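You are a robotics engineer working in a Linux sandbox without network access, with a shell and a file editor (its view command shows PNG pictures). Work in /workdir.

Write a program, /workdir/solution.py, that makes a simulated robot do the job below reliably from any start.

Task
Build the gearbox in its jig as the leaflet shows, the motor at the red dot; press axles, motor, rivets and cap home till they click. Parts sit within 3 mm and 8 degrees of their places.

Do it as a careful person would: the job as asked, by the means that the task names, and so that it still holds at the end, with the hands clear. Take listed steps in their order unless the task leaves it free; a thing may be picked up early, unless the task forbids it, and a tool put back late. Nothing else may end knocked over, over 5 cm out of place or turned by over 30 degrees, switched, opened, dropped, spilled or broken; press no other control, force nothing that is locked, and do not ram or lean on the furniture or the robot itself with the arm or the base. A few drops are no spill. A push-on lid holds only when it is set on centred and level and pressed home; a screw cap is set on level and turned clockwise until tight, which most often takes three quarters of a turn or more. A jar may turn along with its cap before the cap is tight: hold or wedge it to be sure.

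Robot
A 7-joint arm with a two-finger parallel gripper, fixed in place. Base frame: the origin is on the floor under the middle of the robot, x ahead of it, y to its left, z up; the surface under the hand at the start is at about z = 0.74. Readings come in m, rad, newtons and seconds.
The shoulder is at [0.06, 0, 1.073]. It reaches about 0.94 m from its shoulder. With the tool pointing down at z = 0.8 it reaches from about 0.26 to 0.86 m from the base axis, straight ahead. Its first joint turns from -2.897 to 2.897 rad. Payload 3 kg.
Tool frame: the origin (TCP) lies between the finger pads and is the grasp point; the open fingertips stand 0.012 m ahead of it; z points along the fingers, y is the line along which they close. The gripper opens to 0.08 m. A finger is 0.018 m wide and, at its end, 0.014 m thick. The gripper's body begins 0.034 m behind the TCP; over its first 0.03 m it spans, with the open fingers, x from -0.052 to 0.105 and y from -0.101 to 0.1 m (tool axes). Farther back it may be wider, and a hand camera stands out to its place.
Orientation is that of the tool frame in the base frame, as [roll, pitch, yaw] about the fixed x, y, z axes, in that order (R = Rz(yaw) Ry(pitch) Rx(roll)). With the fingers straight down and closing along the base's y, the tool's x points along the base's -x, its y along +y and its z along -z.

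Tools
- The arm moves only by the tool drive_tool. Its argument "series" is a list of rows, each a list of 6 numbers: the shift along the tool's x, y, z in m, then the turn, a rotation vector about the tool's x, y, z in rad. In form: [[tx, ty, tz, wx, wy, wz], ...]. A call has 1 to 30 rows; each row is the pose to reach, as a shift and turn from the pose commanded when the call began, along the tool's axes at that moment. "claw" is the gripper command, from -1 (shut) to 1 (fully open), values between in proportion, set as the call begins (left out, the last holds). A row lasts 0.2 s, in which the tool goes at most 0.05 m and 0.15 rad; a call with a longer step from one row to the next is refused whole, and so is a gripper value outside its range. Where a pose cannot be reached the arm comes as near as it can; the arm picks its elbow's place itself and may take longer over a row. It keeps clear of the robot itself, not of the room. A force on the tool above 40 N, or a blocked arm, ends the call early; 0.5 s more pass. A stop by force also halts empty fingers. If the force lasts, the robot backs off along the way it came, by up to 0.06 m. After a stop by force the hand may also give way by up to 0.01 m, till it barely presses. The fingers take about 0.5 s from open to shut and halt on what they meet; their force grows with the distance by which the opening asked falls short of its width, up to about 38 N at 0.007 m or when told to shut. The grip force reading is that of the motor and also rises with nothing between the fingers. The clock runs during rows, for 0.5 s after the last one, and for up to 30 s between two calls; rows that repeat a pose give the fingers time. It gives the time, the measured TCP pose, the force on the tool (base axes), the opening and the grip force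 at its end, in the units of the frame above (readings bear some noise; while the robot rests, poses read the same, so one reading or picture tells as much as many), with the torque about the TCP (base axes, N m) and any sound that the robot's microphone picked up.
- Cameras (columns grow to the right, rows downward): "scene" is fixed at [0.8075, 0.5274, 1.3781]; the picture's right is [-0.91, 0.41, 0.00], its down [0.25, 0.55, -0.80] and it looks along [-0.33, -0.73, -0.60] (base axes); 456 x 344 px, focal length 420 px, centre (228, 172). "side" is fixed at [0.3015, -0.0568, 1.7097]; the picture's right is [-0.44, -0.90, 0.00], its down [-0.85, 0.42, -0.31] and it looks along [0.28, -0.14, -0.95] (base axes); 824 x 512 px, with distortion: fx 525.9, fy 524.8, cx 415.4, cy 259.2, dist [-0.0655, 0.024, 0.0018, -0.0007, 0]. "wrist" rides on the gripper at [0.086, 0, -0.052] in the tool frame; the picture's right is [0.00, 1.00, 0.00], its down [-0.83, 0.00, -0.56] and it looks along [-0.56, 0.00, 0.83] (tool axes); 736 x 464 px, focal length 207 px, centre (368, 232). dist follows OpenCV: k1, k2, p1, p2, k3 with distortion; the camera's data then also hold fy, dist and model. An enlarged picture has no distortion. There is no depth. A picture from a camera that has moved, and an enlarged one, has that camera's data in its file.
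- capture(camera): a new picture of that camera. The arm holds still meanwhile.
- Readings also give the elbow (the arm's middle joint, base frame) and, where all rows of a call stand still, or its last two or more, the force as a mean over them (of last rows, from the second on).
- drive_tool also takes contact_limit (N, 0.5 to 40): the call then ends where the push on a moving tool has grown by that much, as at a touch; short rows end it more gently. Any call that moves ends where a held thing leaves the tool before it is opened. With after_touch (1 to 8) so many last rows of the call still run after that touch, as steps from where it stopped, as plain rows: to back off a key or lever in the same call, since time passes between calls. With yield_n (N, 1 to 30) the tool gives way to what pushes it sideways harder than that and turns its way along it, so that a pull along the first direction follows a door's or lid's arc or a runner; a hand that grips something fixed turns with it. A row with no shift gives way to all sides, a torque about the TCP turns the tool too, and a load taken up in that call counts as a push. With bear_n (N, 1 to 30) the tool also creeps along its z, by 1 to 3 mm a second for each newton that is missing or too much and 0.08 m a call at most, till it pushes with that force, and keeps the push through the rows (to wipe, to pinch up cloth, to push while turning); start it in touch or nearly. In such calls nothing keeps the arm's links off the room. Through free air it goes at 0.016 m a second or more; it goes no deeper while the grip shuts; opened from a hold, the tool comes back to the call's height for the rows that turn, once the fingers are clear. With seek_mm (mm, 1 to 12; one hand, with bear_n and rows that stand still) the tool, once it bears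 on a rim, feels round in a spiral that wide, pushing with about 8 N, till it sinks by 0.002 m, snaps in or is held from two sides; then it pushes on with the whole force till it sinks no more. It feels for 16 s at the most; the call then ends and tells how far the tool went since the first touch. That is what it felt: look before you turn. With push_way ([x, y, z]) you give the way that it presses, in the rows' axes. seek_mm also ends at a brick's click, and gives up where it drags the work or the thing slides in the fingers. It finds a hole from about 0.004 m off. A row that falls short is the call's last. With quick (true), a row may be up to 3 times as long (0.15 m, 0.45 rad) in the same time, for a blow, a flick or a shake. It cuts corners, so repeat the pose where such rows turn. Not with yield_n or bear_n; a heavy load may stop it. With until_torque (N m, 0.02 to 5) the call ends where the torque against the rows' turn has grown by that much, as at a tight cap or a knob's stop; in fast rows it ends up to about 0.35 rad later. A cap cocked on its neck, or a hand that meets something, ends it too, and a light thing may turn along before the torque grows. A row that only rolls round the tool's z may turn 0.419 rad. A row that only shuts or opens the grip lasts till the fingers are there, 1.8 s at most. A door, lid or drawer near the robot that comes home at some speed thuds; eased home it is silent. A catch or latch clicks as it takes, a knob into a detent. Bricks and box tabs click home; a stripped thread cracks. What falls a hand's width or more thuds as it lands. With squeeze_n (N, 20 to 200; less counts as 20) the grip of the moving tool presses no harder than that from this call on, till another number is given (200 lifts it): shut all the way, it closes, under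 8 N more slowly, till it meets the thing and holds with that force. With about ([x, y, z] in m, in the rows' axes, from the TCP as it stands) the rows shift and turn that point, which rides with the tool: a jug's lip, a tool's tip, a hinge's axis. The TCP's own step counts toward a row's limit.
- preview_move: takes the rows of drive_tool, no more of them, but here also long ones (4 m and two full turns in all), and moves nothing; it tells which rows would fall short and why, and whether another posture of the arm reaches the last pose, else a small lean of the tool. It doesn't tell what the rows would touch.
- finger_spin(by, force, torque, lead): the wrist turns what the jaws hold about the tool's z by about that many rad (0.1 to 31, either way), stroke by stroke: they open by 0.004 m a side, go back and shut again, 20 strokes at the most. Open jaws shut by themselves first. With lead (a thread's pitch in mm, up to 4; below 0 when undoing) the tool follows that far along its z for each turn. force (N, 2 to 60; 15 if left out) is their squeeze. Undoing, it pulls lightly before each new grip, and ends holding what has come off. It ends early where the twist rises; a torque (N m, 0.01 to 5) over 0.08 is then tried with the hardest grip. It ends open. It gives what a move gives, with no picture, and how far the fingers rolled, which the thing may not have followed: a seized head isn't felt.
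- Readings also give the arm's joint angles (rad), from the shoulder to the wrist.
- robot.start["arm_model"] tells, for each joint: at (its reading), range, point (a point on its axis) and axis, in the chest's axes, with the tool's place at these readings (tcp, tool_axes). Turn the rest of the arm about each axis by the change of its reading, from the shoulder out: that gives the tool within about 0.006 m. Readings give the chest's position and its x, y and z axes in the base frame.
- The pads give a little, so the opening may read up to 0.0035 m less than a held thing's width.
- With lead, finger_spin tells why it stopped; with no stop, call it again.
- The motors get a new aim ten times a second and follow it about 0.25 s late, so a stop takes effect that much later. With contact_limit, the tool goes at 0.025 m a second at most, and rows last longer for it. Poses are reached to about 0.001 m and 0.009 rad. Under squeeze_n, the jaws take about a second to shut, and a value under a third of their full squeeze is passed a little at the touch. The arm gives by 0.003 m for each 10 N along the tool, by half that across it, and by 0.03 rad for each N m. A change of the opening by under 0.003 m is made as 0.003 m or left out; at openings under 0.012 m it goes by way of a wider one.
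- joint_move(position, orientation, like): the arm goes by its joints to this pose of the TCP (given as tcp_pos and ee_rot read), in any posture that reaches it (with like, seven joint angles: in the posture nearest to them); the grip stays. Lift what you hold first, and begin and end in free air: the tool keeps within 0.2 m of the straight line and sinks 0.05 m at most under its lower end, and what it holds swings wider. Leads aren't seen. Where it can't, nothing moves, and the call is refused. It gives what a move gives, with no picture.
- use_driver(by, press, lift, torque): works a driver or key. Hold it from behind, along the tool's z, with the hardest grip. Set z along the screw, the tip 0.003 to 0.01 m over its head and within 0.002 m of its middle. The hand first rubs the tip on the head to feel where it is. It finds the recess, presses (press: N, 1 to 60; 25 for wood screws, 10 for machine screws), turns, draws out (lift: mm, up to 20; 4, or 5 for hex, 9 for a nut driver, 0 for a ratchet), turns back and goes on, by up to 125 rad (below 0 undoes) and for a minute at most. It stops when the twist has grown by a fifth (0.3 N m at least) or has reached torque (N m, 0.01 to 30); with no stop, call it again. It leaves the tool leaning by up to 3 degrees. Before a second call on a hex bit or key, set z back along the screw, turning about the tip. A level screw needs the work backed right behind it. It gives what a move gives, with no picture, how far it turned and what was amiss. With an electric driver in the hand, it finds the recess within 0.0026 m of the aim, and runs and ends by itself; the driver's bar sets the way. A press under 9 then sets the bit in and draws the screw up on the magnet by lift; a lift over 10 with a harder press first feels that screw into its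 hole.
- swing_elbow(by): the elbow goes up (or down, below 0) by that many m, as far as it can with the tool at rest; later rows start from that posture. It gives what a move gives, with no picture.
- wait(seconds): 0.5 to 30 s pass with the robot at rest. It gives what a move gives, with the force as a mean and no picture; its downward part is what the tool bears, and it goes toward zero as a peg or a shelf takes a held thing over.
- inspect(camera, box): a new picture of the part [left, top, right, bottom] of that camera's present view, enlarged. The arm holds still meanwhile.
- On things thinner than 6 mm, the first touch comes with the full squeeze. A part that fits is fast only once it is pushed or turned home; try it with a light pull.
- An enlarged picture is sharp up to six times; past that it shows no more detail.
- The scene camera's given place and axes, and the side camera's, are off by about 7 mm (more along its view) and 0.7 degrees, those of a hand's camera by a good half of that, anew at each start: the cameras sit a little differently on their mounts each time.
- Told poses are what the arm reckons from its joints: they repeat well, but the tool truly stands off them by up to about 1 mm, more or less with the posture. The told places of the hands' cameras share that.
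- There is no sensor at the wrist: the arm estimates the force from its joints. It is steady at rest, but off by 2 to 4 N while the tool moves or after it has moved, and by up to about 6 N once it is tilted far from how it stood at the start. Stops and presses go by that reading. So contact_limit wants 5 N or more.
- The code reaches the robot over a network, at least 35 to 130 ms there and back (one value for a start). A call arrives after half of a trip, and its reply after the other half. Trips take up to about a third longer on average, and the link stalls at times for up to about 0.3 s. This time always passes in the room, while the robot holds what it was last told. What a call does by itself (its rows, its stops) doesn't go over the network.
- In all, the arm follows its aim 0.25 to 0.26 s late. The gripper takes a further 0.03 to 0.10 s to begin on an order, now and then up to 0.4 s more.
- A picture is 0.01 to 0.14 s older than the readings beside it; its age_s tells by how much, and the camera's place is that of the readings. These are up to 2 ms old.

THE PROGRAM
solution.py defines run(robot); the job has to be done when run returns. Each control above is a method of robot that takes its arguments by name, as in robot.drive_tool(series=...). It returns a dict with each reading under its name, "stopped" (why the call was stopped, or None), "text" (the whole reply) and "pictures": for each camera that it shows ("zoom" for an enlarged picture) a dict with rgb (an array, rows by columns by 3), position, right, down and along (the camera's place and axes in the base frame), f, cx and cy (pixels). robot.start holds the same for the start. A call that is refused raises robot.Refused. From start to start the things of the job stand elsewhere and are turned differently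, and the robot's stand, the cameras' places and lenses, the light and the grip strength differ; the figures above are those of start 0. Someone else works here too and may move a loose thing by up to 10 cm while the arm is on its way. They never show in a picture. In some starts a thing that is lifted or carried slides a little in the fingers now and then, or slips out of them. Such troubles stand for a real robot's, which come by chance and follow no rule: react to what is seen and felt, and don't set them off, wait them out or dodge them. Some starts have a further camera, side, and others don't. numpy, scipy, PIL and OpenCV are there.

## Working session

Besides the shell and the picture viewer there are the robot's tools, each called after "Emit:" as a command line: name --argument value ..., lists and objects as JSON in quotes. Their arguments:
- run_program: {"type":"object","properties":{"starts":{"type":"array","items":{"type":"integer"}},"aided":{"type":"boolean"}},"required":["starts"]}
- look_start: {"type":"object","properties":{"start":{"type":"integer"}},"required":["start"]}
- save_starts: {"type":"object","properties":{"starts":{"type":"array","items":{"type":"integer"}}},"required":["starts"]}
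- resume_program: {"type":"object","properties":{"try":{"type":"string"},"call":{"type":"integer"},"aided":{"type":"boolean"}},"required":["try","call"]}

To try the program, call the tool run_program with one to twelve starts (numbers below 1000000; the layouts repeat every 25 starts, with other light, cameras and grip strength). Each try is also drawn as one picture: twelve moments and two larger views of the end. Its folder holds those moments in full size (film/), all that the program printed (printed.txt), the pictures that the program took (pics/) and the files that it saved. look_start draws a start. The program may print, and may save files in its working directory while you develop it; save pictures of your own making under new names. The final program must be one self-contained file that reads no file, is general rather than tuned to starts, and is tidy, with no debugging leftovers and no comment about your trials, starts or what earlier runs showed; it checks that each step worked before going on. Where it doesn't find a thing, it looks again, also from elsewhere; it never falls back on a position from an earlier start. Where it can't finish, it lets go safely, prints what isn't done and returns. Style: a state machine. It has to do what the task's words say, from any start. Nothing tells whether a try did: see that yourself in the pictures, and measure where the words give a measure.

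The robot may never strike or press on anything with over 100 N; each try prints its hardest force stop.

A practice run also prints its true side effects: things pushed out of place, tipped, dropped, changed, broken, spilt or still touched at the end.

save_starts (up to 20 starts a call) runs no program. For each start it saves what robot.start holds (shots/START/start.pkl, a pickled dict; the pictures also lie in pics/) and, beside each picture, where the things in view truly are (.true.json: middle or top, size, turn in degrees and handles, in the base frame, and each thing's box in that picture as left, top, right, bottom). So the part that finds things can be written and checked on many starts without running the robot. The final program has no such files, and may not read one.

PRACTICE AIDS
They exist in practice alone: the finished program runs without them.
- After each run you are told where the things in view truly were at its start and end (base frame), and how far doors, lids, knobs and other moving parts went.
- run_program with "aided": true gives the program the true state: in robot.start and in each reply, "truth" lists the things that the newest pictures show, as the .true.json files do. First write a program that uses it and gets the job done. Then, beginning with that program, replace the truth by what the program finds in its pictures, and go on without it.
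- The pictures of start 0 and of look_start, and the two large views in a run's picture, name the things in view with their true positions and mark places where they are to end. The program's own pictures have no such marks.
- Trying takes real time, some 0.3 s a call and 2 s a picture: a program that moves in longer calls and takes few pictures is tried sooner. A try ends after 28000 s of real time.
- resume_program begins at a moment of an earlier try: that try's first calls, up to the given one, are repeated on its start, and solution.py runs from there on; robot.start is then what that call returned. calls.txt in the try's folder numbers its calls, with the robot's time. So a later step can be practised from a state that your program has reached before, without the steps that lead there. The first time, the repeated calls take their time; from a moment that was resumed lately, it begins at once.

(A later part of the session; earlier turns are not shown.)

```bash
cd /workdir; ls; ls src; wc -l src/*
```

```text
build.py
dev
m.png
m1.png
m2.png
mont.py
pics
runs
shots
solution.py
src
start0
summ.py
a_head.py
b_shape.py
c_models.py
d_view.py
e_arm.py
f_plan.py
g_eyes.py
h_find.py
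i_bench.py
j_job.py
   106 src/a_head.py
   147 src/b_shape.py
   183 src/c_models.py
   227 src/d_view.py
   226 src/e_arm.py
   294 src/f_plan.py
   104 src/g_eyes.py
   357 src/h_find.py
   429 src/i_bench.py
   730 src/j_job.py
  2803 total
```

```bash
cd /workdir; cat src/j_job.py | head -c 29000
```

```text
# ---------------------------------------------------------------- the job

class State(Enum):
    SURVEY = auto()
    SEARCH = auto()
    CHOOSE = auto()
    VERIFY = auto()
    LOCATE = auto()
    PLAN = auto()
    PICK = auto()
    RAKE = auto()
    SHOVE = auto()
    EMPTY = auto()
    POUR = auto()
    CARRY = auto()
    ALIGN = auto()
    INSERT = auto()
    PRESS = auto()
    WITHDRAW = auto()
    RELEASE = auto()
    CHECK = auto()
    FINISH = auto()
    DONE = auto()


STATIONS = ((-280, -400), (-280, -250), (-280, -100), (-100, -100), (80, -100), (80, -250), (-100, -250),
            (80, -400), (-100, -400))
# The tries to insert a part: how far the measured error is trusted, and a shift in mm toward the camera and across.
RETRIES = ((1, 0, 0), (1, 0, 0), (0.3, 0, 0), (0.7, 0.9, 0), (0.7, -0.9, 0), (0.7, 0, 0.9), (0.7, 0, -0.9))
SWING = 20 * DEG        # how far a long part may tip between the fingers while it is carried
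SURE = 0.5              # a part that scores less from afar may be something else
MOST_LOOKS = 24         # for one step of the leaflet
MOST_SEARCHES = 6
MOST_POURS = 3
MOST_PICKS = 100        # for the whole job


class Job:
    """The state machine. Each state is the method of its name and returns the state that follows."""

    def __init__(self, robot):
        self.robot = robot
        self.arm = Arm(robot)
        self.eyes = Eyes(robot, self.arm)
        self.bench = None
        self.first_views = []   # of the whole field
        self.views = []         # the latest such
        self.doubted = []       # kinds and places at which a part was not found or could not be taken
        self.mislaid = {}       # for a kind of which a part was dropped or has gone: where it was last
        self.suspects = []      # the steps of the axles of which one was heard to pop out of its snap
        self.step = None
        self.part = None        # the part that is being worked on
        self.aside = False      # whether that part is only in the way
        self.raked = None       # the part that the plate is to draw out of a corner
        self.guided = False     # whether it stands in its guide, short of its seat
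        self.move = None
        self.held = None        # the part's pose in the tool while it is held
        self.grip = 0.0         # the opening on it
        self.askew = False      # whether it sits between the fingers in a way that could not be made out
        self.emptying = False   # whether parts are being taken off so that the case can be tipped out
        self.pours = 0          # how often it was tipped out
        self.picks = 0
        self.shift = np.zeros(3)    # of this try from where the goal was measured
        self.error = np.eye(4)  # what makes told poses true at the goal
        self.begin_step(STEPS[0])

    def run(self):
        state = State.SURVEY
        while state is not State.DONE:
            state = self.enter(state)

    def enter(self, state):
        return getattr(self, state.name.lower())()

    def begin_step(self, step):
        self.step = step
        self.tries = Counter()
        self.looked_from = []
        self.arm.clicked = False

    # ------------------------------------------------------------ moving and looking

    def travel(self, T, gap=None, again=True):
        """Goes up, over and down to a pose by the shortest way that has room. Tells whether it arrived."""
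        arm, bench = self.arm, self.bench
        if arm.contorted:
            self.straighten()
        relief = bench.overview(self.part if self.held is not None else None)
        load = [BODY, finger_points(0, max(arm.gap, gap or 0) / MM)]
        if self.held is not None:
            swings = (0, -SWING, SWING) if self.part.kind.length else (0,)
            load += [apply(pose(R=rot(EY * swing)) @ self.held, self.part.kind.shape.corners) for swing in swings]
        load = np.vstack(load)

        def routes():
            if self.held is not None:
                yield [*relief.skim(np.array(arm.path([T], 0.015)), load, bench.floor), T]
            elif min(arm.aim[2, 3], T[2, 3]) > bench.floor + 0.065:
                yield [T]
            for hubs, height in itertools.product(((), (0,), (1,), (0, 1)), (0.09, 0.13, 0.2, 0.28)):
                ends = [moved(P, EZ * max(0.0, bench.floor + height - P[2, 3])) for P in (arm.aim, T)]
                middle = [pose(bench.free_spot() + EZ * height, ends[i][:3, :3]) for i in hubs]
                yield [ends[0], *middle, ends[1], T]

        best = (np.inf,)
        for route in routes():
            poses = np.array(arm.path(route, 0.015))
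            tight, wide = relief.clearance(poses, load)
            risk = 8 * (wide < 8 * MM).sum() + 200 * (tight < 0).sum() + 200 * (arm.joints.solve(poses)[1] < 0.03).sum()
            best = min(best, (risk + len(poses), route), key=first)
            if risk == 0:
                break
        stopped = arm.move(*best[1], speed=0.04 if self.held is None else 0.025, rest=2, gap=gap)
        if self.held is not None and self.lost():
            return False
        if stopped and again:
            self.straighten()
            return self.travel(T, gap, False)
        if stopped:
            bench.failed.append(T)
        return not stopped

    def straighten(self):
        """Takes the arm back to its usual posture, high above the middle of the field."""
        arm, bench = self.arm, self.bench
        bearing = arm.joints.bearing(at(bench.field, -100, -200))
        hub = (arm.joints.shoulder + 0.55 * direction(bearing)) * (1, 1, 0) + (bench.floor + 0.22) * EZ
        risen = nudged(arm.aim, np.r_[0, 0, max(bench.floor + 0.17 - arm.aim[2, 3], 0.03), arm.wrist_bend])
        arm.move(risen, speed=0.02)
        arm.move(pose(hub, arm.aim[:3, :3]))
        arm.unwind(pose(hub, tool_axes(bearing)))

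    def rise(self, height):
        return self.arm.move(moved(self.arm.aim, EZ * height), speed=0.012, rest=1)

    def photo(self, points, margin):
        return self.bench.clutter.mark(self.eyes.look(points, margin))

    def scan(self, field, round_):
        """Pictures of the whole field; each round takes them from other places."""
        dx, dy, yaw = ((0, 0, 0), (-60, 50, 25), (-30, -30, -25))[round_ % 3]
        R = tool_axes(heading(field) + (90 + yaw) * DEG)
        views = []
        for i, (x, y) in enumerate(STATIONS):
            place = at(field, x + dx, y + dy, 200) - R[:, 0] * 0.087
            excess = distance(place[:2], self.arm.joints.shoulder[:2]) - 0.76
            T = pose(place - max(excess, 0.0) * direction(self.arm.joints.bearing(place)), R)
            if self.bench:
                self.travel(T if yaw else self.first_views[i].tool)
            else:
                self.arm.move(T, rest=2)
            views.append(self.eyes.look_down())
        return views

    def take_stock(self, views, levels):
        """Finds the loose parts and the clutter in pictures of the whole field. What is new in them counts most."""
        bench, field = self.bench, self.bench.field
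        self.views = views
        bench.loose = [part for part in bench.loose if part.score > SURE]
        bench.loose += bench.standing_axles(views)[:bench.missing()[AXLE]]
        missing = bench.missing()
        for kind in filter(missing.get, (CASE, PLATE)):
            met, T = spot_slab(kind, views, field, bench.things())
            if met > 0.35:
                bench.loose.append(Thing(kind, T))
        plate = bench.loose_plate()
        if plate:
            bench.fixtures.setdefault(REST, Thing(REST, flat_pose(*plate.pose[:2, 3], bench.floor, heading(plate.pose))))
        met, T = spot_pot(views, field)
        if met > 0.4:
            bench.fixtures[POT] = Thing(POT, T)
        stale = [view is not old and distance(view.eye, old.eye) < 25 * MM and view.unchanged(old, bench.floor + 8 * MM)
                 for view, old in zip(views, self.first_views)]
        for least, kinds in ((80, (OUTPUT, GEAR, ROLLER)), (36, (CAP, *SLEEVES, MOTOR)), (26, (RIVET, AXLE))):
            bench.map_clutter(views, least)
            for kind in filter(missing.get, kinds):
                for view, same in zip(views, stale):
                    bench.clutter.mark(view).weight *= 1 - 0.75 * same * (kind in self.mislaid)
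                doubted = [place for other, place in self.doubted if other is kind]
                parts = find_parts(kind, missing[kind], views, field, bench.things(), levels, doubted, self.mislaid.get(kind))
                parts = [part for part in parts if bench.carries(part, 10 * MM)]
                bench.loose += parts[:missing[kind]]
                bench.spares[kind] = parts[missing[kind]:][:3]
        bench.map_clutter(views)

    def measure(self):
        """Looks at the part from two sides and corrects its pose. Tells whether it is there."""
        bench, part = self.bench, self.part
        views = []
        for T in sorted(bench.look_poses(part, self.eyes, self.looked_from), key=lambda T: distance(T, self.arm.aim)):
            self.travel(T)
            views.append(self.photo(part.middle, 1.3 * part.kind.radius + 0.01))
        if not views:
            return False
        if bench.built and bench.on_jig(part):
            error, _ = bench.register(views, bench.jig)
            for view in views:
                view.pose = error @ view.pose
        if part.kind.length:
            solids = [thing.solid for thing in bench.things(part)]
            T, _ = fit_pose(views, part.kind, part.pose, (5, 5, 3, 1, 1, 4), (4, 2.5, 1.5), solids)
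            T, score = fit_pose(views, part.kind, T, (2, 2, 2, 3, 3, 2), (1.5, 1, 0.6, 0.4, 0.25), solids)
        else:
            score, T = identify(part.kind, part.middle, views, bench.things(part), bench.floor, part.pose)
        found = Thing(part.kind, T, score)
        if score < self.least_score(found) or not bench.carries(found, 4 * MM, part):
            self.looked_from += [view.eye for view in views]
            return False
        part.pose, part.score = moved(T, EZ * max(bench.floor - np.vstack(found.blocks)[:, 2].min(), 0.0)), 1.0
        return True

    def least_score(self, found):
        """How well the part must match to be believed: less where it is known to be, more where edges mimic it."""
        if self.part.score == 1 and distance(found.middle, self.part.middle) < 4 * MM:
            return 0.33
        if found.kind is AXLE and stands(found.pose) and not self.bench.in_hole(found):
            return np.inf
        return {MOTOR: 0.42, AXLE: 0.57 if stands(found.pose) else 0.63}.get(found.kind, 0.5) - 0.03 * max(self.tries["search"] - 3, 0)

    def give_up_place(self):
        """Forgets where the part was thought to be. Tells whether the latest search has another place for it."""
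        bench, part = self.bench, self.part
        self.doubted.append((part.kind, part.middle))
        bench.loose.remove(part)
        if not bench.spares.get(part.kind):
            return False
        bench.loose.append(bench.spares[part.kind].pop(0))
        bench.map_clutter(self.views)
        return True

    def may_empty(self):
        """Whether the case may be emptied: only while it is open, and not again and again."""
        kinds = {step.kind for step in self.bench.built}
        return CASE in kinds and PLATE not in kinds and self.pours < MOST_POURS

    def may_lie_in_case(self, kind):
        """Whether a part was mislaid so near the case that it may hide in it; an axle bounces far."""
        return kind in self.mislaid and (kind is AXLE or distance(self.mislaid[kind][:2], self.bench.jig.middle[:2]) < 0.12)

    def close_up(self, fixture, points):
        """A close picture of some points on the jig or the board; also measures the error of told poses there."""
        views = [self.photo(np.vstack(fixture.blocks), 3 * MM), self.photo(points, 8 * MM)]
        self.error, _ = self.bench.register(views, fixture)
        return views[1]

    def find_in_hand(self, view):
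        """Measures how the part sits between the fingers, where it may have slid or swung. Tells how well it matches."""
        kind, T, axes = self.part.kind, view.tool @ self.held, frame_along(-EZ, view.tool[:3, 0])

        def fitted(kind, start, widths, spread=(0.6, 0.3, 1.5, 0.7, 4, 0.7)):
            found, met = fit_pose([view], kind, start, spread, widths, axes=axes)
            return found, met - 0.004 * max(np.linalg.norm(rotvec(found @ inv(T))) / DEG - 3, 0)

        stayed = fitted(kind, T, (1.2, 0.8, 0.5, 0.35, 0.25, 0.15), (0.4, 0.3, 1.5, 0.5, 1, 0.5))
        pads, plain = pose(at(view.tool, z=6)), replace(kind, toothed=(), pitch=0)
        swings = (0, 8, -8, 16, -16, 24, -24, 32, -32) if stayed[1] < 0.7 else (0,)
        starts = [moved(pads @ pose(R=rot(axes[:, 1] * swing * DEG)) @ inv(pads) @ T, -EZ * depth * MM)
                  for swing in swings for depth in (-7.5, -5, -2.5, 0, 2.5, 5, 8)]
        rough = sorted((fitted(plain, start, (1.2, 0.8, 0.5)) for start in starts), key=second)
        slid = max((fitted(kind, start, (0.6, 0.35, 0.25, 0.15)) for start, _ in rough[-3:]), key=second)
        found, met = slid if slid[1] > stayed[1] + 0.08 else stayed
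        if met > 0.3:
            self.held = inv(view.tool) @ found
        return met

    def in_hand(self):
        """The present hold, as the only way to take the part."""
        self.part.pose = self.arm.aim @ self.held
        return [[Grasp(0.0, self.arm.aim, self.part.pose, self.move.width)]]

    def lower(self, tool, enough):
        """Lowers the tool to a pose, or to so far above it, easing the part past a rim. Tells whether it got there."""
        arm = self.arm
        for _ in range(4):
            arm.creep(tool, 7, 1.2 * MM)
            short = arm.pose[2, 3] - tool[2, 3]
            if short < enough:
                return True
            if self.lost() or arm.blocked or arm.press(9, min(short, 2.5 * MM)) < min(short - 0.7 * MM, 1.5 * MM):
                break
        return False

    def set_down(self):
        """Lowers what is held onto a free spot till it touches, and lets go."""
        arm = self.arm
        spot = pose(self.bench.free_spot(self.part), tool_axes(yaw_and_lean(arm.aim)[0]))
        self.travel(moved(spot, 0.07 * EZ))
        arm.creep(moved(arm.aim, EZ * (spot[2, 3] + 13 * MM - arm.aim[2, 3])), 7, 1.5 * MM)
        self.part.pose = arm.pose @ self.held
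        arm.grip(self.grip + OPENING * MM)
        self.held = None
        self.rise(50 * MM)

    def offset_from_seat(self):
        """The part's distance from its seat sideways and upward (mm), and its turn from it (degrees)."""
        kind, seat = self.part.kind, self.bench.seat(self.step)
        shift = (self.part.middle - at(seat, z=kind.height / 2)) / MM
        turn = min(angle_between(T[:3, 2], self.part.pose[:3, 2]) if kind.round else
                   np.linalg.norm(rotvec(inv(T) @ self.part.pose)) for T in alike_poses(kind, seat, 1))
        return math.hypot(*shift[:2]), shift[2], turn / DEG

    def judge(self):
        """Decides from the part's measured pose what it needs next."""
        self.guided = False
        if self.aside or self.part.kind is not self.step.kind:
            return State.PLAN
        across, above, turn = self.offset_from_seat()
        if across > 2.5 or turn > 10 or above > self.step.entry - 0.5:
            return State.PLAN
        if above < -4 and self.part.kind in SLEEVES:
            self.bench.undo(next(step for step in STEPS if step.kind is GEAR and step.seat[0] == self.step.seat[0]))
            return State.CHOOSE
        fast = self.arm.clicked or not self.step.clicks or self.tries["press"] >= (2 if above < 0.7 else 5)
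        if fast and above < (2.0 if self.arm.clicked else 1.3) and turn < 5:
            self.part.pose = self.bench.seat(self.step)
            self.bench.loose.remove(self.part)
            self.bench.built[self.step] = self.part
            if self.suspects[:1] == [self.step]:
                self.suspects = [] if self.arm.clicked else self.suspects[1:]
            return State.CHOOSE
        self.tries["short"] += 1
        self.guided = self.tries["home"] < 2 * self.tries["seat"] + 2
        return State.EMPTY if self.tries["short"] > 7 and self.may_empty() else State.PLAN

    def lost(self):
        return self.arm.gap < max(self.arm.asked + 0.6 * MM, self.grip - 3 * MM)

    # ------------------------------------------------------------ the states

    def survey(self):
        """Finds the bench and how the camera sits on the hand, then every part."""
        arm, eyes = self.arm, self.eyes
        views = [View(picture) for picture in self.robot.start["pictures"].values()]
        for turn in (0, -50, 100, -150, 200):
            if turn:
                centre = pose(arm.joints.shoulder)
                arm.move(centre @ flat_pose(0, 0, 0, turn * DEG) @ inv(centre) @ arm.aim, rest=1)
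                views = [View(self.robot.capture(camera=name)["pictures"][name]) for name in ("wrist", "scene")]
            score, rough = max((spot_board([view], flat_pose(0, 0, TABLE, 0), (-1000, 1000), (-1000, 1000), 10, 5)
                                for view in views), key=first)
            if score > 1.1:
                break
        else:
            return State.FINISH
        views = self.scan(rough, self.tries["survey"])
        fingers = []
        for gap in (0.016, 0.07):
            arm.move(pose(at(rough, -150, -330, 90), arm.aim[:3, :3]), gap=gap, rest=3)
            fingers.append(eyes.look_at_fingers())
        eyes.fit_place(fingers)
        for view in views:
            eyes.correct(view)
        _, rough = spot_board(views, rough, (-260, 260), (-200, 200), 3, 2)
        board = Thing(BOARD, fit_pose(views, BOARD, rough, (5, 5, 3, 0.01, 0.01, 2), (4, 2.5, 1.5))[0])
        met = eyes.fit_turn(views, [board], (2, 1.2, 0.8, 0.5))
        eyes.balance(views, board)
        jig_met, T = spot_slab(JIG, views, board.pose, [board])
        if min(met, jig_met) < 0.45:
            self.tries["survey"] += 1
            return State.SURVEY if self.tries["survey"] < 3 else State.FINISH
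        jig = Thing(JIG, T)
        eyes.fit_place(fingers)
        eyes.fit_turn(views, [board, jig], (1, 0.6, 0.4, 0.3))
        self.bench = Bench(arm.joints, board, jig)
        self.first_views = views
        self.take_stock(views, (5, 11, 17, 25))
        return State.CHOOSE

    def search(self):
        """Looks over the whole field again."""
        self.tries["search"] += 1
        if self.tries["search"] == 3 and self.may_lie_in_case(self.step.kind) and self.may_empty():
            return State.EMPTY
        if self.tries["search"] > MOST_SEARCHES:
            return State.FINISH
        views = self.scan(self.bench.field, self.tries["search"] - 1)
        self.bench.follow_board(views)
        self.take_stock(views, (2, 7, 12, 18, 25, 33, 41, 50))
        return State.CHOOSE

    def choose(self):
        """Takes the next part of the leaflet in turn, after whatever else lies on the jig.

        Before the case and before the plate it makes sure of every part, so that none is an unknown obstacle.
        Before the plate it also fetches what lies in a corner, as the plate may be needed to rake that out.
        """
        bench = self.bench
        if self.emptying:
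            return State.EMPTY
        if self.suspects and self.suspects[0] in bench.built:
            bench.undo(self.suspects[0])
        step = next((step for step in STEPS if step not in bench.built), None)
        if step is None:
            return State.FINISH
        if step is not self.step:
            self.begin_step(step)
        stocktaking = step.kind in (CASE, PLATE)
        unsure = [part for part in bench.loose if part.score < SURE and stocktaking]
        in_the_way = [part for part in bench.loose if part.kind is not step.kind and bench.on_jig(part)
                      and not (bench.built and self.tries[part] >= 2)]
        parts = [part for part in bench.loose if part.kind is step.kind]
        if step.kind is PLATE:
            in_the_way += [part for part in bench.loose if part.kind is not PLATE and self.tries[part] < 3 and bench.cornered(part)]
        self.aside, self.raked = bool(in_the_way), None
        if unsure:
            self.part = min(unsure, key=lambda part: distance(part.middle, self.arm.aim[:3, 3]))
            return State.VERIFY
        if stocktaking and bench.missing() and self.tries["search"] < 2:
            return State.SEARCH
        if in_the_way:
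            self.part = min(in_the_way, key=lambda part: self.tries[part] - part.middle[2])
        elif parts:
            self.part = min(parts, key=lambda part: self.tries[part] + distance(part.middle, bench.seat(step)[:3, 3]))
        return State.LOCATE if in_the_way or parts else State.SEARCH

    def verify(self):
        """Looks closely at what may or may not be a part."""
        if not self.measure():
            self.give_up_place()
        return State.CHOOSE

    def locate(self):
        """Measures the part's pose before it is taken."""
        self.tries["look"] += 1
        if self.tries["look"] > MOST_LOOKS:
            return State.FINISH
        if self.tries[self.part] < 4 and self.measure():
            return self.judge()
        if self.part.score > SURE:
            self.mislaid[self.part.kind] = self.part.middle
        return State.CHOOSE if self.give_up_place() else State.SEARCH

    def plan(self):
        """Chooses a grasp and where to bring the part with it.

        Where there is none, a neighbour has to make way: the part's, or that of the plate which might rake it out.
        Failing that, the part is pushed into the open.
        """
        bench = self.bench
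        self.part = part = self.raked or self.part
        self.move = self.guided and bench.plan_push(part, self.step) or \
            bench.plan(part, None if self.aside else self.step, self.tries)
        self.raked = part if self.move and self.move.goal.name in ("rake", "turn") else None
        if self.raked:
            self.tries[part] += 0.5
            self.part, self.aside = bench.loose_plate(), True
        if self.move:
            return State.PICK
        self.tries[part] += 1
        if bench.in_case(part) and not part.kind.length and self.may_empty():
            return State.LOCATE if self.tries[part] < 2 else State.EMPTY
        near, plate = bench.neighbours(part), bench.loose_plate()
        if plate and not part.kind.length:
            near += bench.neighbours(plate)
        near = [other for other in near if self.tries[other] < self.tries[part]]
        if near:
            self.part, self.aside = near[0], True
            return State.LOCATE
        self.move = None if bench.in_case(part) or part.kind is CASE else bench.plan_shove(part)
        return State.SHOVE if self.move else State.CHOOSE

    def pick(self):
        """Checks the part's place from just above it, goes down gently and takes it."""
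        arm, part, move = self.arm, self.part, self.move
        kind = part.kind
        self.picks += 1
        if self.picks > MOST_PICKS:
            return State.FINISH
        clear = max(25 * MM, apply(move.part, kind.shape.corners)[:, 2].max() + 25 * MM - move.tool[2, 3])
        if not self.travel(moved(move.tool, EZ * clear), (move.width + OPENING) * MM):
            self.tries[part] += 1
            return State.LOCATE
        view = self.photo(apply(move.part, kind.shape.corners), 5 * MM)
        T, met = fit_pose([view], kind, move.part, (1.2, 1.2, 0.4, 0.3, 0.3, 1), (2, 1.2, 0.8, 0.5, 0.35, 0.25),
                          [thing.solid for thing in self.bench.things(part)])
        if met < 0.3 or distance(T[:3, 3], move.part[:3, 3]) > 5.5 * MM:
            self.tries[part] += 1
            self.bench.failed.append(move.tool)
            return State.LOCATE
        tool = T @ inv(move.part) @ move.tool
        arm.move(moved(tool, EZ * (clear - 10 * MM)), speed=0.01)
        if arm.creep(tool, step=2 * MM) and arm.pose[2, 3] - tool[2, 3] > 1.5 * MM:
            self.rise(clear)
            self.tries[part] += 1
            self.bench.failed.append(tool)
            return State.LOCATE
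        if lies_thin(kind, T):
            arm.press(6, 2.5 * MM)
        arm.clicked = arm.popped = False
        by_its_point = kind is RIVET and abs(tool[:3, 1] @ T[:3, 2]) > 0.8
        arm.grip(move.width * MM)
        arm.grip(0.0 if move.rough else max(move.width - (2 if by_its_point else 9), 0) * MM)
        self.bench.spares.clear()
        self.held = moved(inv(tool) @ T, (inv(arm.pose) @ tool)[:3, 3] * (1, 0, 1))
        self.grip = arm.gap
        if self.lost() or not move.rough and abs(arm.gap / MM - move.width + 0.7) > 2.5:
            self.tries[part] += 1
            self.held = None
            arm.grip((move.width + OPENING) * MM)
            self.rise(clear)
            return State.LOCATE
        self.tries[move.goal.name] += 1
        self.tries["insert"] = 0
        self.error = np.eye(4)
        if move.goal.name == "home":
            move.spot = moved(arm.aim @ self.held, EZ * (move.spot[2, 3] - T[2, 3]))
            return State.INSERT
        self.rise(35 * MM)
        return State.CARRY

    def rake(self):
        """Draws a part out of its corner with the plate, which then goes back to where it lay."""
        arm, move = self.arm, self.move
        arm.creep(moved(arm.aim, (move.end - move.spot)[:3, 3]), 10, 3 * MM)
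        way = unit((move.end - move.spot)[:3, 3])
        gone = (self.error @ arm.pose @ self.held - move.spot)[:3, 3] @ way
        self.raked.pose = moved(self.raked.pose, way * max(gone - 20 * MM, 0.0))
        arm.creep(moved(arm.aim, (EZ - way) * 8 * MM), 10, 3 * MM)
        self.rise(40 * MM)
        home = plain_goal("aside", move.part)
        self.move = replace(move, goal=home, spot=home.seat, end=None)
        self.error = np.eye(4)
        return State.CARRY

    def shove(self):
        """Pushes a part away from what keeps the fingers from it; where it comes to lie has to be seen."""
        arm, part, move = self.arm, self.part, self.move
        if not self.travel(moved(move.tool, 35 * MM * EZ), 0.0):
            return State.CHOOSE
        arm.creep(move.tool, 6, 1.5 * MM)
        arm.creep(moved(arm.aim, (move.end - move.tool)[:3, 3]), 10, 2 * MM)
        self.rise(35 * MM)
        self.bench.failed.append(move.tool)
        self.mislaid[part.kind] = part.middle
        self.bench.loose.remove(part)
        return State.SEARCH

    def empty(self):
        """Empties the case, as a part seems to lie in it where the fingers cannot get at it.

        What lifts off is laid aside, one part at a time; then the case is taken out to be tipped.
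        """
        bench = self.bench
        top = bench.topmost()
        self.emptying = bool(top)
        if top:
            self.begin_step(top)
            self.part, self.aside = bench.built[top], True
            bench.undo(top)
            return State.LOCATE
        self.move = bench.plan_pour(bench.built[STEPS[0]])
        if not self.move:
            self.pours = MOST_POURS
            return State.CHOOSE
        self.begin_step(STEPS[0])
        self.part, self.aside = bench.built.pop(self.step), False
        bench.loose = [self.part] + [part for part in bench.loose if not bench.on_jig(part)]
        return State.PICK

    def pour(self):
        """Gives the part time to fall out of the tipped case, which then goes back into the jig."""
        arm, seat = self.arm, self.bench.seat(self.step)
        self.pours += 1
        arm.follow([moved(arm.aim, EZ * lift * MM) for lift in (12, 0, 12, 0, 0, 0, 0)])
        self.mislaid.update(dict.fromkeys(self.bench.missing(), self.move.goal.seat[:3, 3]))
        self.move = replace(self.move, goal=guided_goal("seat", CASE, seat, self.step.entry, (0,), 0.0), spot=seat)
        return State.CARRY

    def above_goal(self, height):
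        """The tool's pose with the part so far above where it begins to be guided."""
        move = self.move
        top = max(move.goal.entry - move.lift(self.part.kind), 0.0) if move.goal.entry else 0.0
        return inv(self.error) @ moved(move.spot, EZ * (top + height)) @ inv(self.held)

    def dropped(self):
        """Forgets a part that has slipped; if it has caught between the fingers again, it is put down first."""
        arm, part = self.arm, self.part
        part.pose = arm.pose @ self.held
        if arm.gap > arm.asked + 0.6 * MM:
            self.set_down()
        else:
            self.rise(30 * MM)
        self.held = None
        self.mislaid[part.kind] = part.middle
        self.bench.loose.remove(part)
        return State.SEARCH

    def carry(self):
        """Brings the part above its goal."""
        goal = self.move.goal
        height = 35 if self.part.kind.length and goal.name != "pour" else 10
        arrived = not self.lost(
```

```bash
cd /workdir; cat src/j_job.py | tail -c +28900
```

```text
height = 35 if self.part.kind.length and goal.name != "pour" else 10
        arrived = not self.lost() and self.travel(self.above_goal(height * MM))
        if self.lost():
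            return self.dropped()
        if not arrived:
            return State.WITHDRAW
        if goal.name == "pour":
            return State.POUR
        return State.ALIGN if goal.entry or goal.name == "rake" else State.INSERT

    def align(self):
        """Measures the part in the hand and the goal under it, and brings the one over the other."""
        arm, bench, part, goal = self.arm, self.bench, self.part, self.move.goal
        before = self.held
        part.pose = arm.pose @ before
        points = np.vstack([*part.blocks, moved(goal.seat, EZ * goal.entry)[:3, 3]])
        met = self.find_in_hand(self.close_up(bench.jig if goal.name == "seat" else bench.board, points))
        self.askew = met < (0.45 if part.kind is MOTOR else 0.57) and self.tries["askew"] < 2
        if self.askew:
            self.tries["askew"] += 1
            return State.WITHDRAW
        if np.linalg.norm(rotvec(self.held @ inv(before))) > 4 * DEG:
            self.tries["insert"] += 1
            move = self.tries["insert"] < len(RETRIES) and bench.plan_onward(part, self.in_hand(), goal)
            self.move = move or self.move
            return State.CARRY if move else State.WITHDRAW
        trust, toward, across = RETRIES[self.tries["insert"]]
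        self.error = nudged(np.eye(4), trust * np.r_[self.error[:3, 3], rotvec(self.error)])
        self.shift = frame_along(-EZ, arm.aim[:3, 0]) @ (toward, across, 0) * MM
        arm.move(moved(self.above_goal(3 * MM), self.shift), speed=0.004, rest=1)
        return State.INSERT

    def insert(self):
        """Lowers the part gently into its goal."""
        arm, move, goal = self.arm, self.move, self.move.goal
        tool = inv(self.error) @ move.spot @ inv(self.held)
        lift = move.lift(self.part.kind)
        clicks = goal.name in ("seat", "home") and self.step.clicks
        if not goal.entry:
            arm.creep(tool, 7, 1.2 * MM)
            return State.RAKE if goal.name == "rake" else State.RELEASE
        tool = moved(tool, self.shift * (goal.name != "home"))
        arrived = self.lower(tool, max(goal.entry - lift - 3 * MM if clicks else 0.0, 1.2 * MM))
        if self.lost():
            return self.dropped()
        if goal.name == "home" or arrived:
            upright = tilt_of(tool @ UPSIDE_DOWN) < 15 * DEG and lift < 0.5 * MM
            return State.PRESS if clicks and (upright or goal.name == "home") else State.RELEASE
        self.tries["insert"] += 1
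        if arm.blocked or self.tries["insert"] >= len(RETRIES):
            self.bench.failed.append(tool)
            return State.WITHDRAW
        arm.move(moved(arm.aim, EZ * max(self.above_goal(4 * MM)[2, 3] - arm.aim[2, 3], 3 * MM)), speed=0.004, rest=2)
        return State.ALIGN

    def press(self):
        """Presses the held part home till it clicks; gently, an axle that is down already, or the fingers slide on it."""
        self.tries["press"] += 1
        short = self.arm.pose[2, 3] - (inv(self.error) @ self.move.spot @ inv(self.held))[2, 3]
        if self.part.kind is AXLE and self.move.goal.name == "home" and short < 0.7 * MM:
            self.arm.press(18, 1.2 * MM)
        else:
            self.arm.press(32, short + 3 * MM)
        return State.RELEASE

    def withdraw(self):
        """Takes a part that will not go in to a holder or a free spot, to begin with it anew."""
        bench, part, name = self.bench, self.part, self.move.goal.name
        self.rise(20 * MM)
        ways, goals = self.in_hand(), []
        if name == "seat" and part.kind in HOLDERS and not self.askew:
            goals += bench.holder_goals(part, 0.0)
        if name != "aside":
            goals.append(bench.aside_goal(part, 5.0))
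        self.move, self.error, self.raked, self.askew, self.tries["insert"] = None, np.eye(4), None, False, 0
        for goal in goals:
            self.move = bench.plan_onward(part, ways, goal, self.move)
        if self.move:
            return State.CARRY
        self.set_down()
        return State.LOCATE

    def release(self):
        """Opens a little, or more where something is wedged between the fingers, and backs off upward."""
        arm, bench, part, goal = self.arm, self.bench, self.part, self.move.goal
        part.pose = self.error @ arm.pose @ self.held
        arm.grip(self.move.width * MM + (OPENING - 2) * MM)
        if arm.gap > arm.asked + 1.5 * MM:
            arm.grip(arm.gap + 4 * MM)
        self.held = None
        self.rise(max(25 * MM, np.vstack(part.blocks)[:, 2].max() + 25 * MM - arm.aim[2, 3]))
        if self.raked:
            self.part, self.raked, self.aside = self.raked, None, self.raked.kind is not self.step.kind
            return State.LOCATE
        if goal.name not in ("seat", "home"):
            if goal.entry:
                part.pose = moved(part.pose, -EZ * self.move.lift(part.kind))
            return State.CHOOSE if self.aside else State.LOCATE
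        return State.CHECK

    def check(self):
        """Looks whether the part sits where the leaflet shows it, and heeds a snap that was heard to come undone."""
        bench, part, step = self.bench, self.part, self.step
        kind, seat = part.kind, bench.seat(step)
        above = np.clip(self.offset_from_seat()[1], 0, step.entry) * MM
        view = self.close_up(bench.jig, np.vstack([apply(seat, kind.shape.corners), part.middle]))
        view.pose = self.error @ view.pose
        solids = [thing.solid for thing in bench.things(part)]
        spread = (0.6, 0.6, 1, 0.5, 0.5, 0.5) if kind.length else (0.2, 0.2, 1.5, 1, 1, 1)
        T, met = max((fit_pose([view], kind, moved(seat, EZ * lift), spread, (1, 0.6, 0.4, 0.25), solids)
                      for lift in np.arange(0, above + 1.5 * MM, 2.5 * MM)), key=second)
        if met > 0.4:
            part.pose = T
        following = self.judge() if met > 0.6 else State.LOCATE
        if self.arm.popped and (step.clicks or not self.arm.clicked):
            axles = [other for other in bench.built if other.kind is AXLE and other is not step]
            if kind is PLATE:
                for axle in axles:
                    bench.undo(axle)
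            else:
                self.suspects = sorted(axles, key=lambda axle: abs(axle.seat[0] - step.seat[0]))[:3]
            following = State.CHOOSE
        self.arm.popped = False
        return following

    def finish(self):
        """Takes the hand clear and tells what is not done."""
        left = [step.kind.name for step in STEPS if not self.bench or step not in self.bench.built]
        if self.held is not None:
            self.set_down()
        if self.bench:
            self.travel(pose(self.bench.free_spot() + 0.22 * EZ, tool_axes(yaw_and_lean(self.arm.aim)[0])))
        print("Not built in: " + ", ".join(left) if left else "The gearbox is built.")
        return State.DONE


def run(robot):
    Job(robot).run()
```

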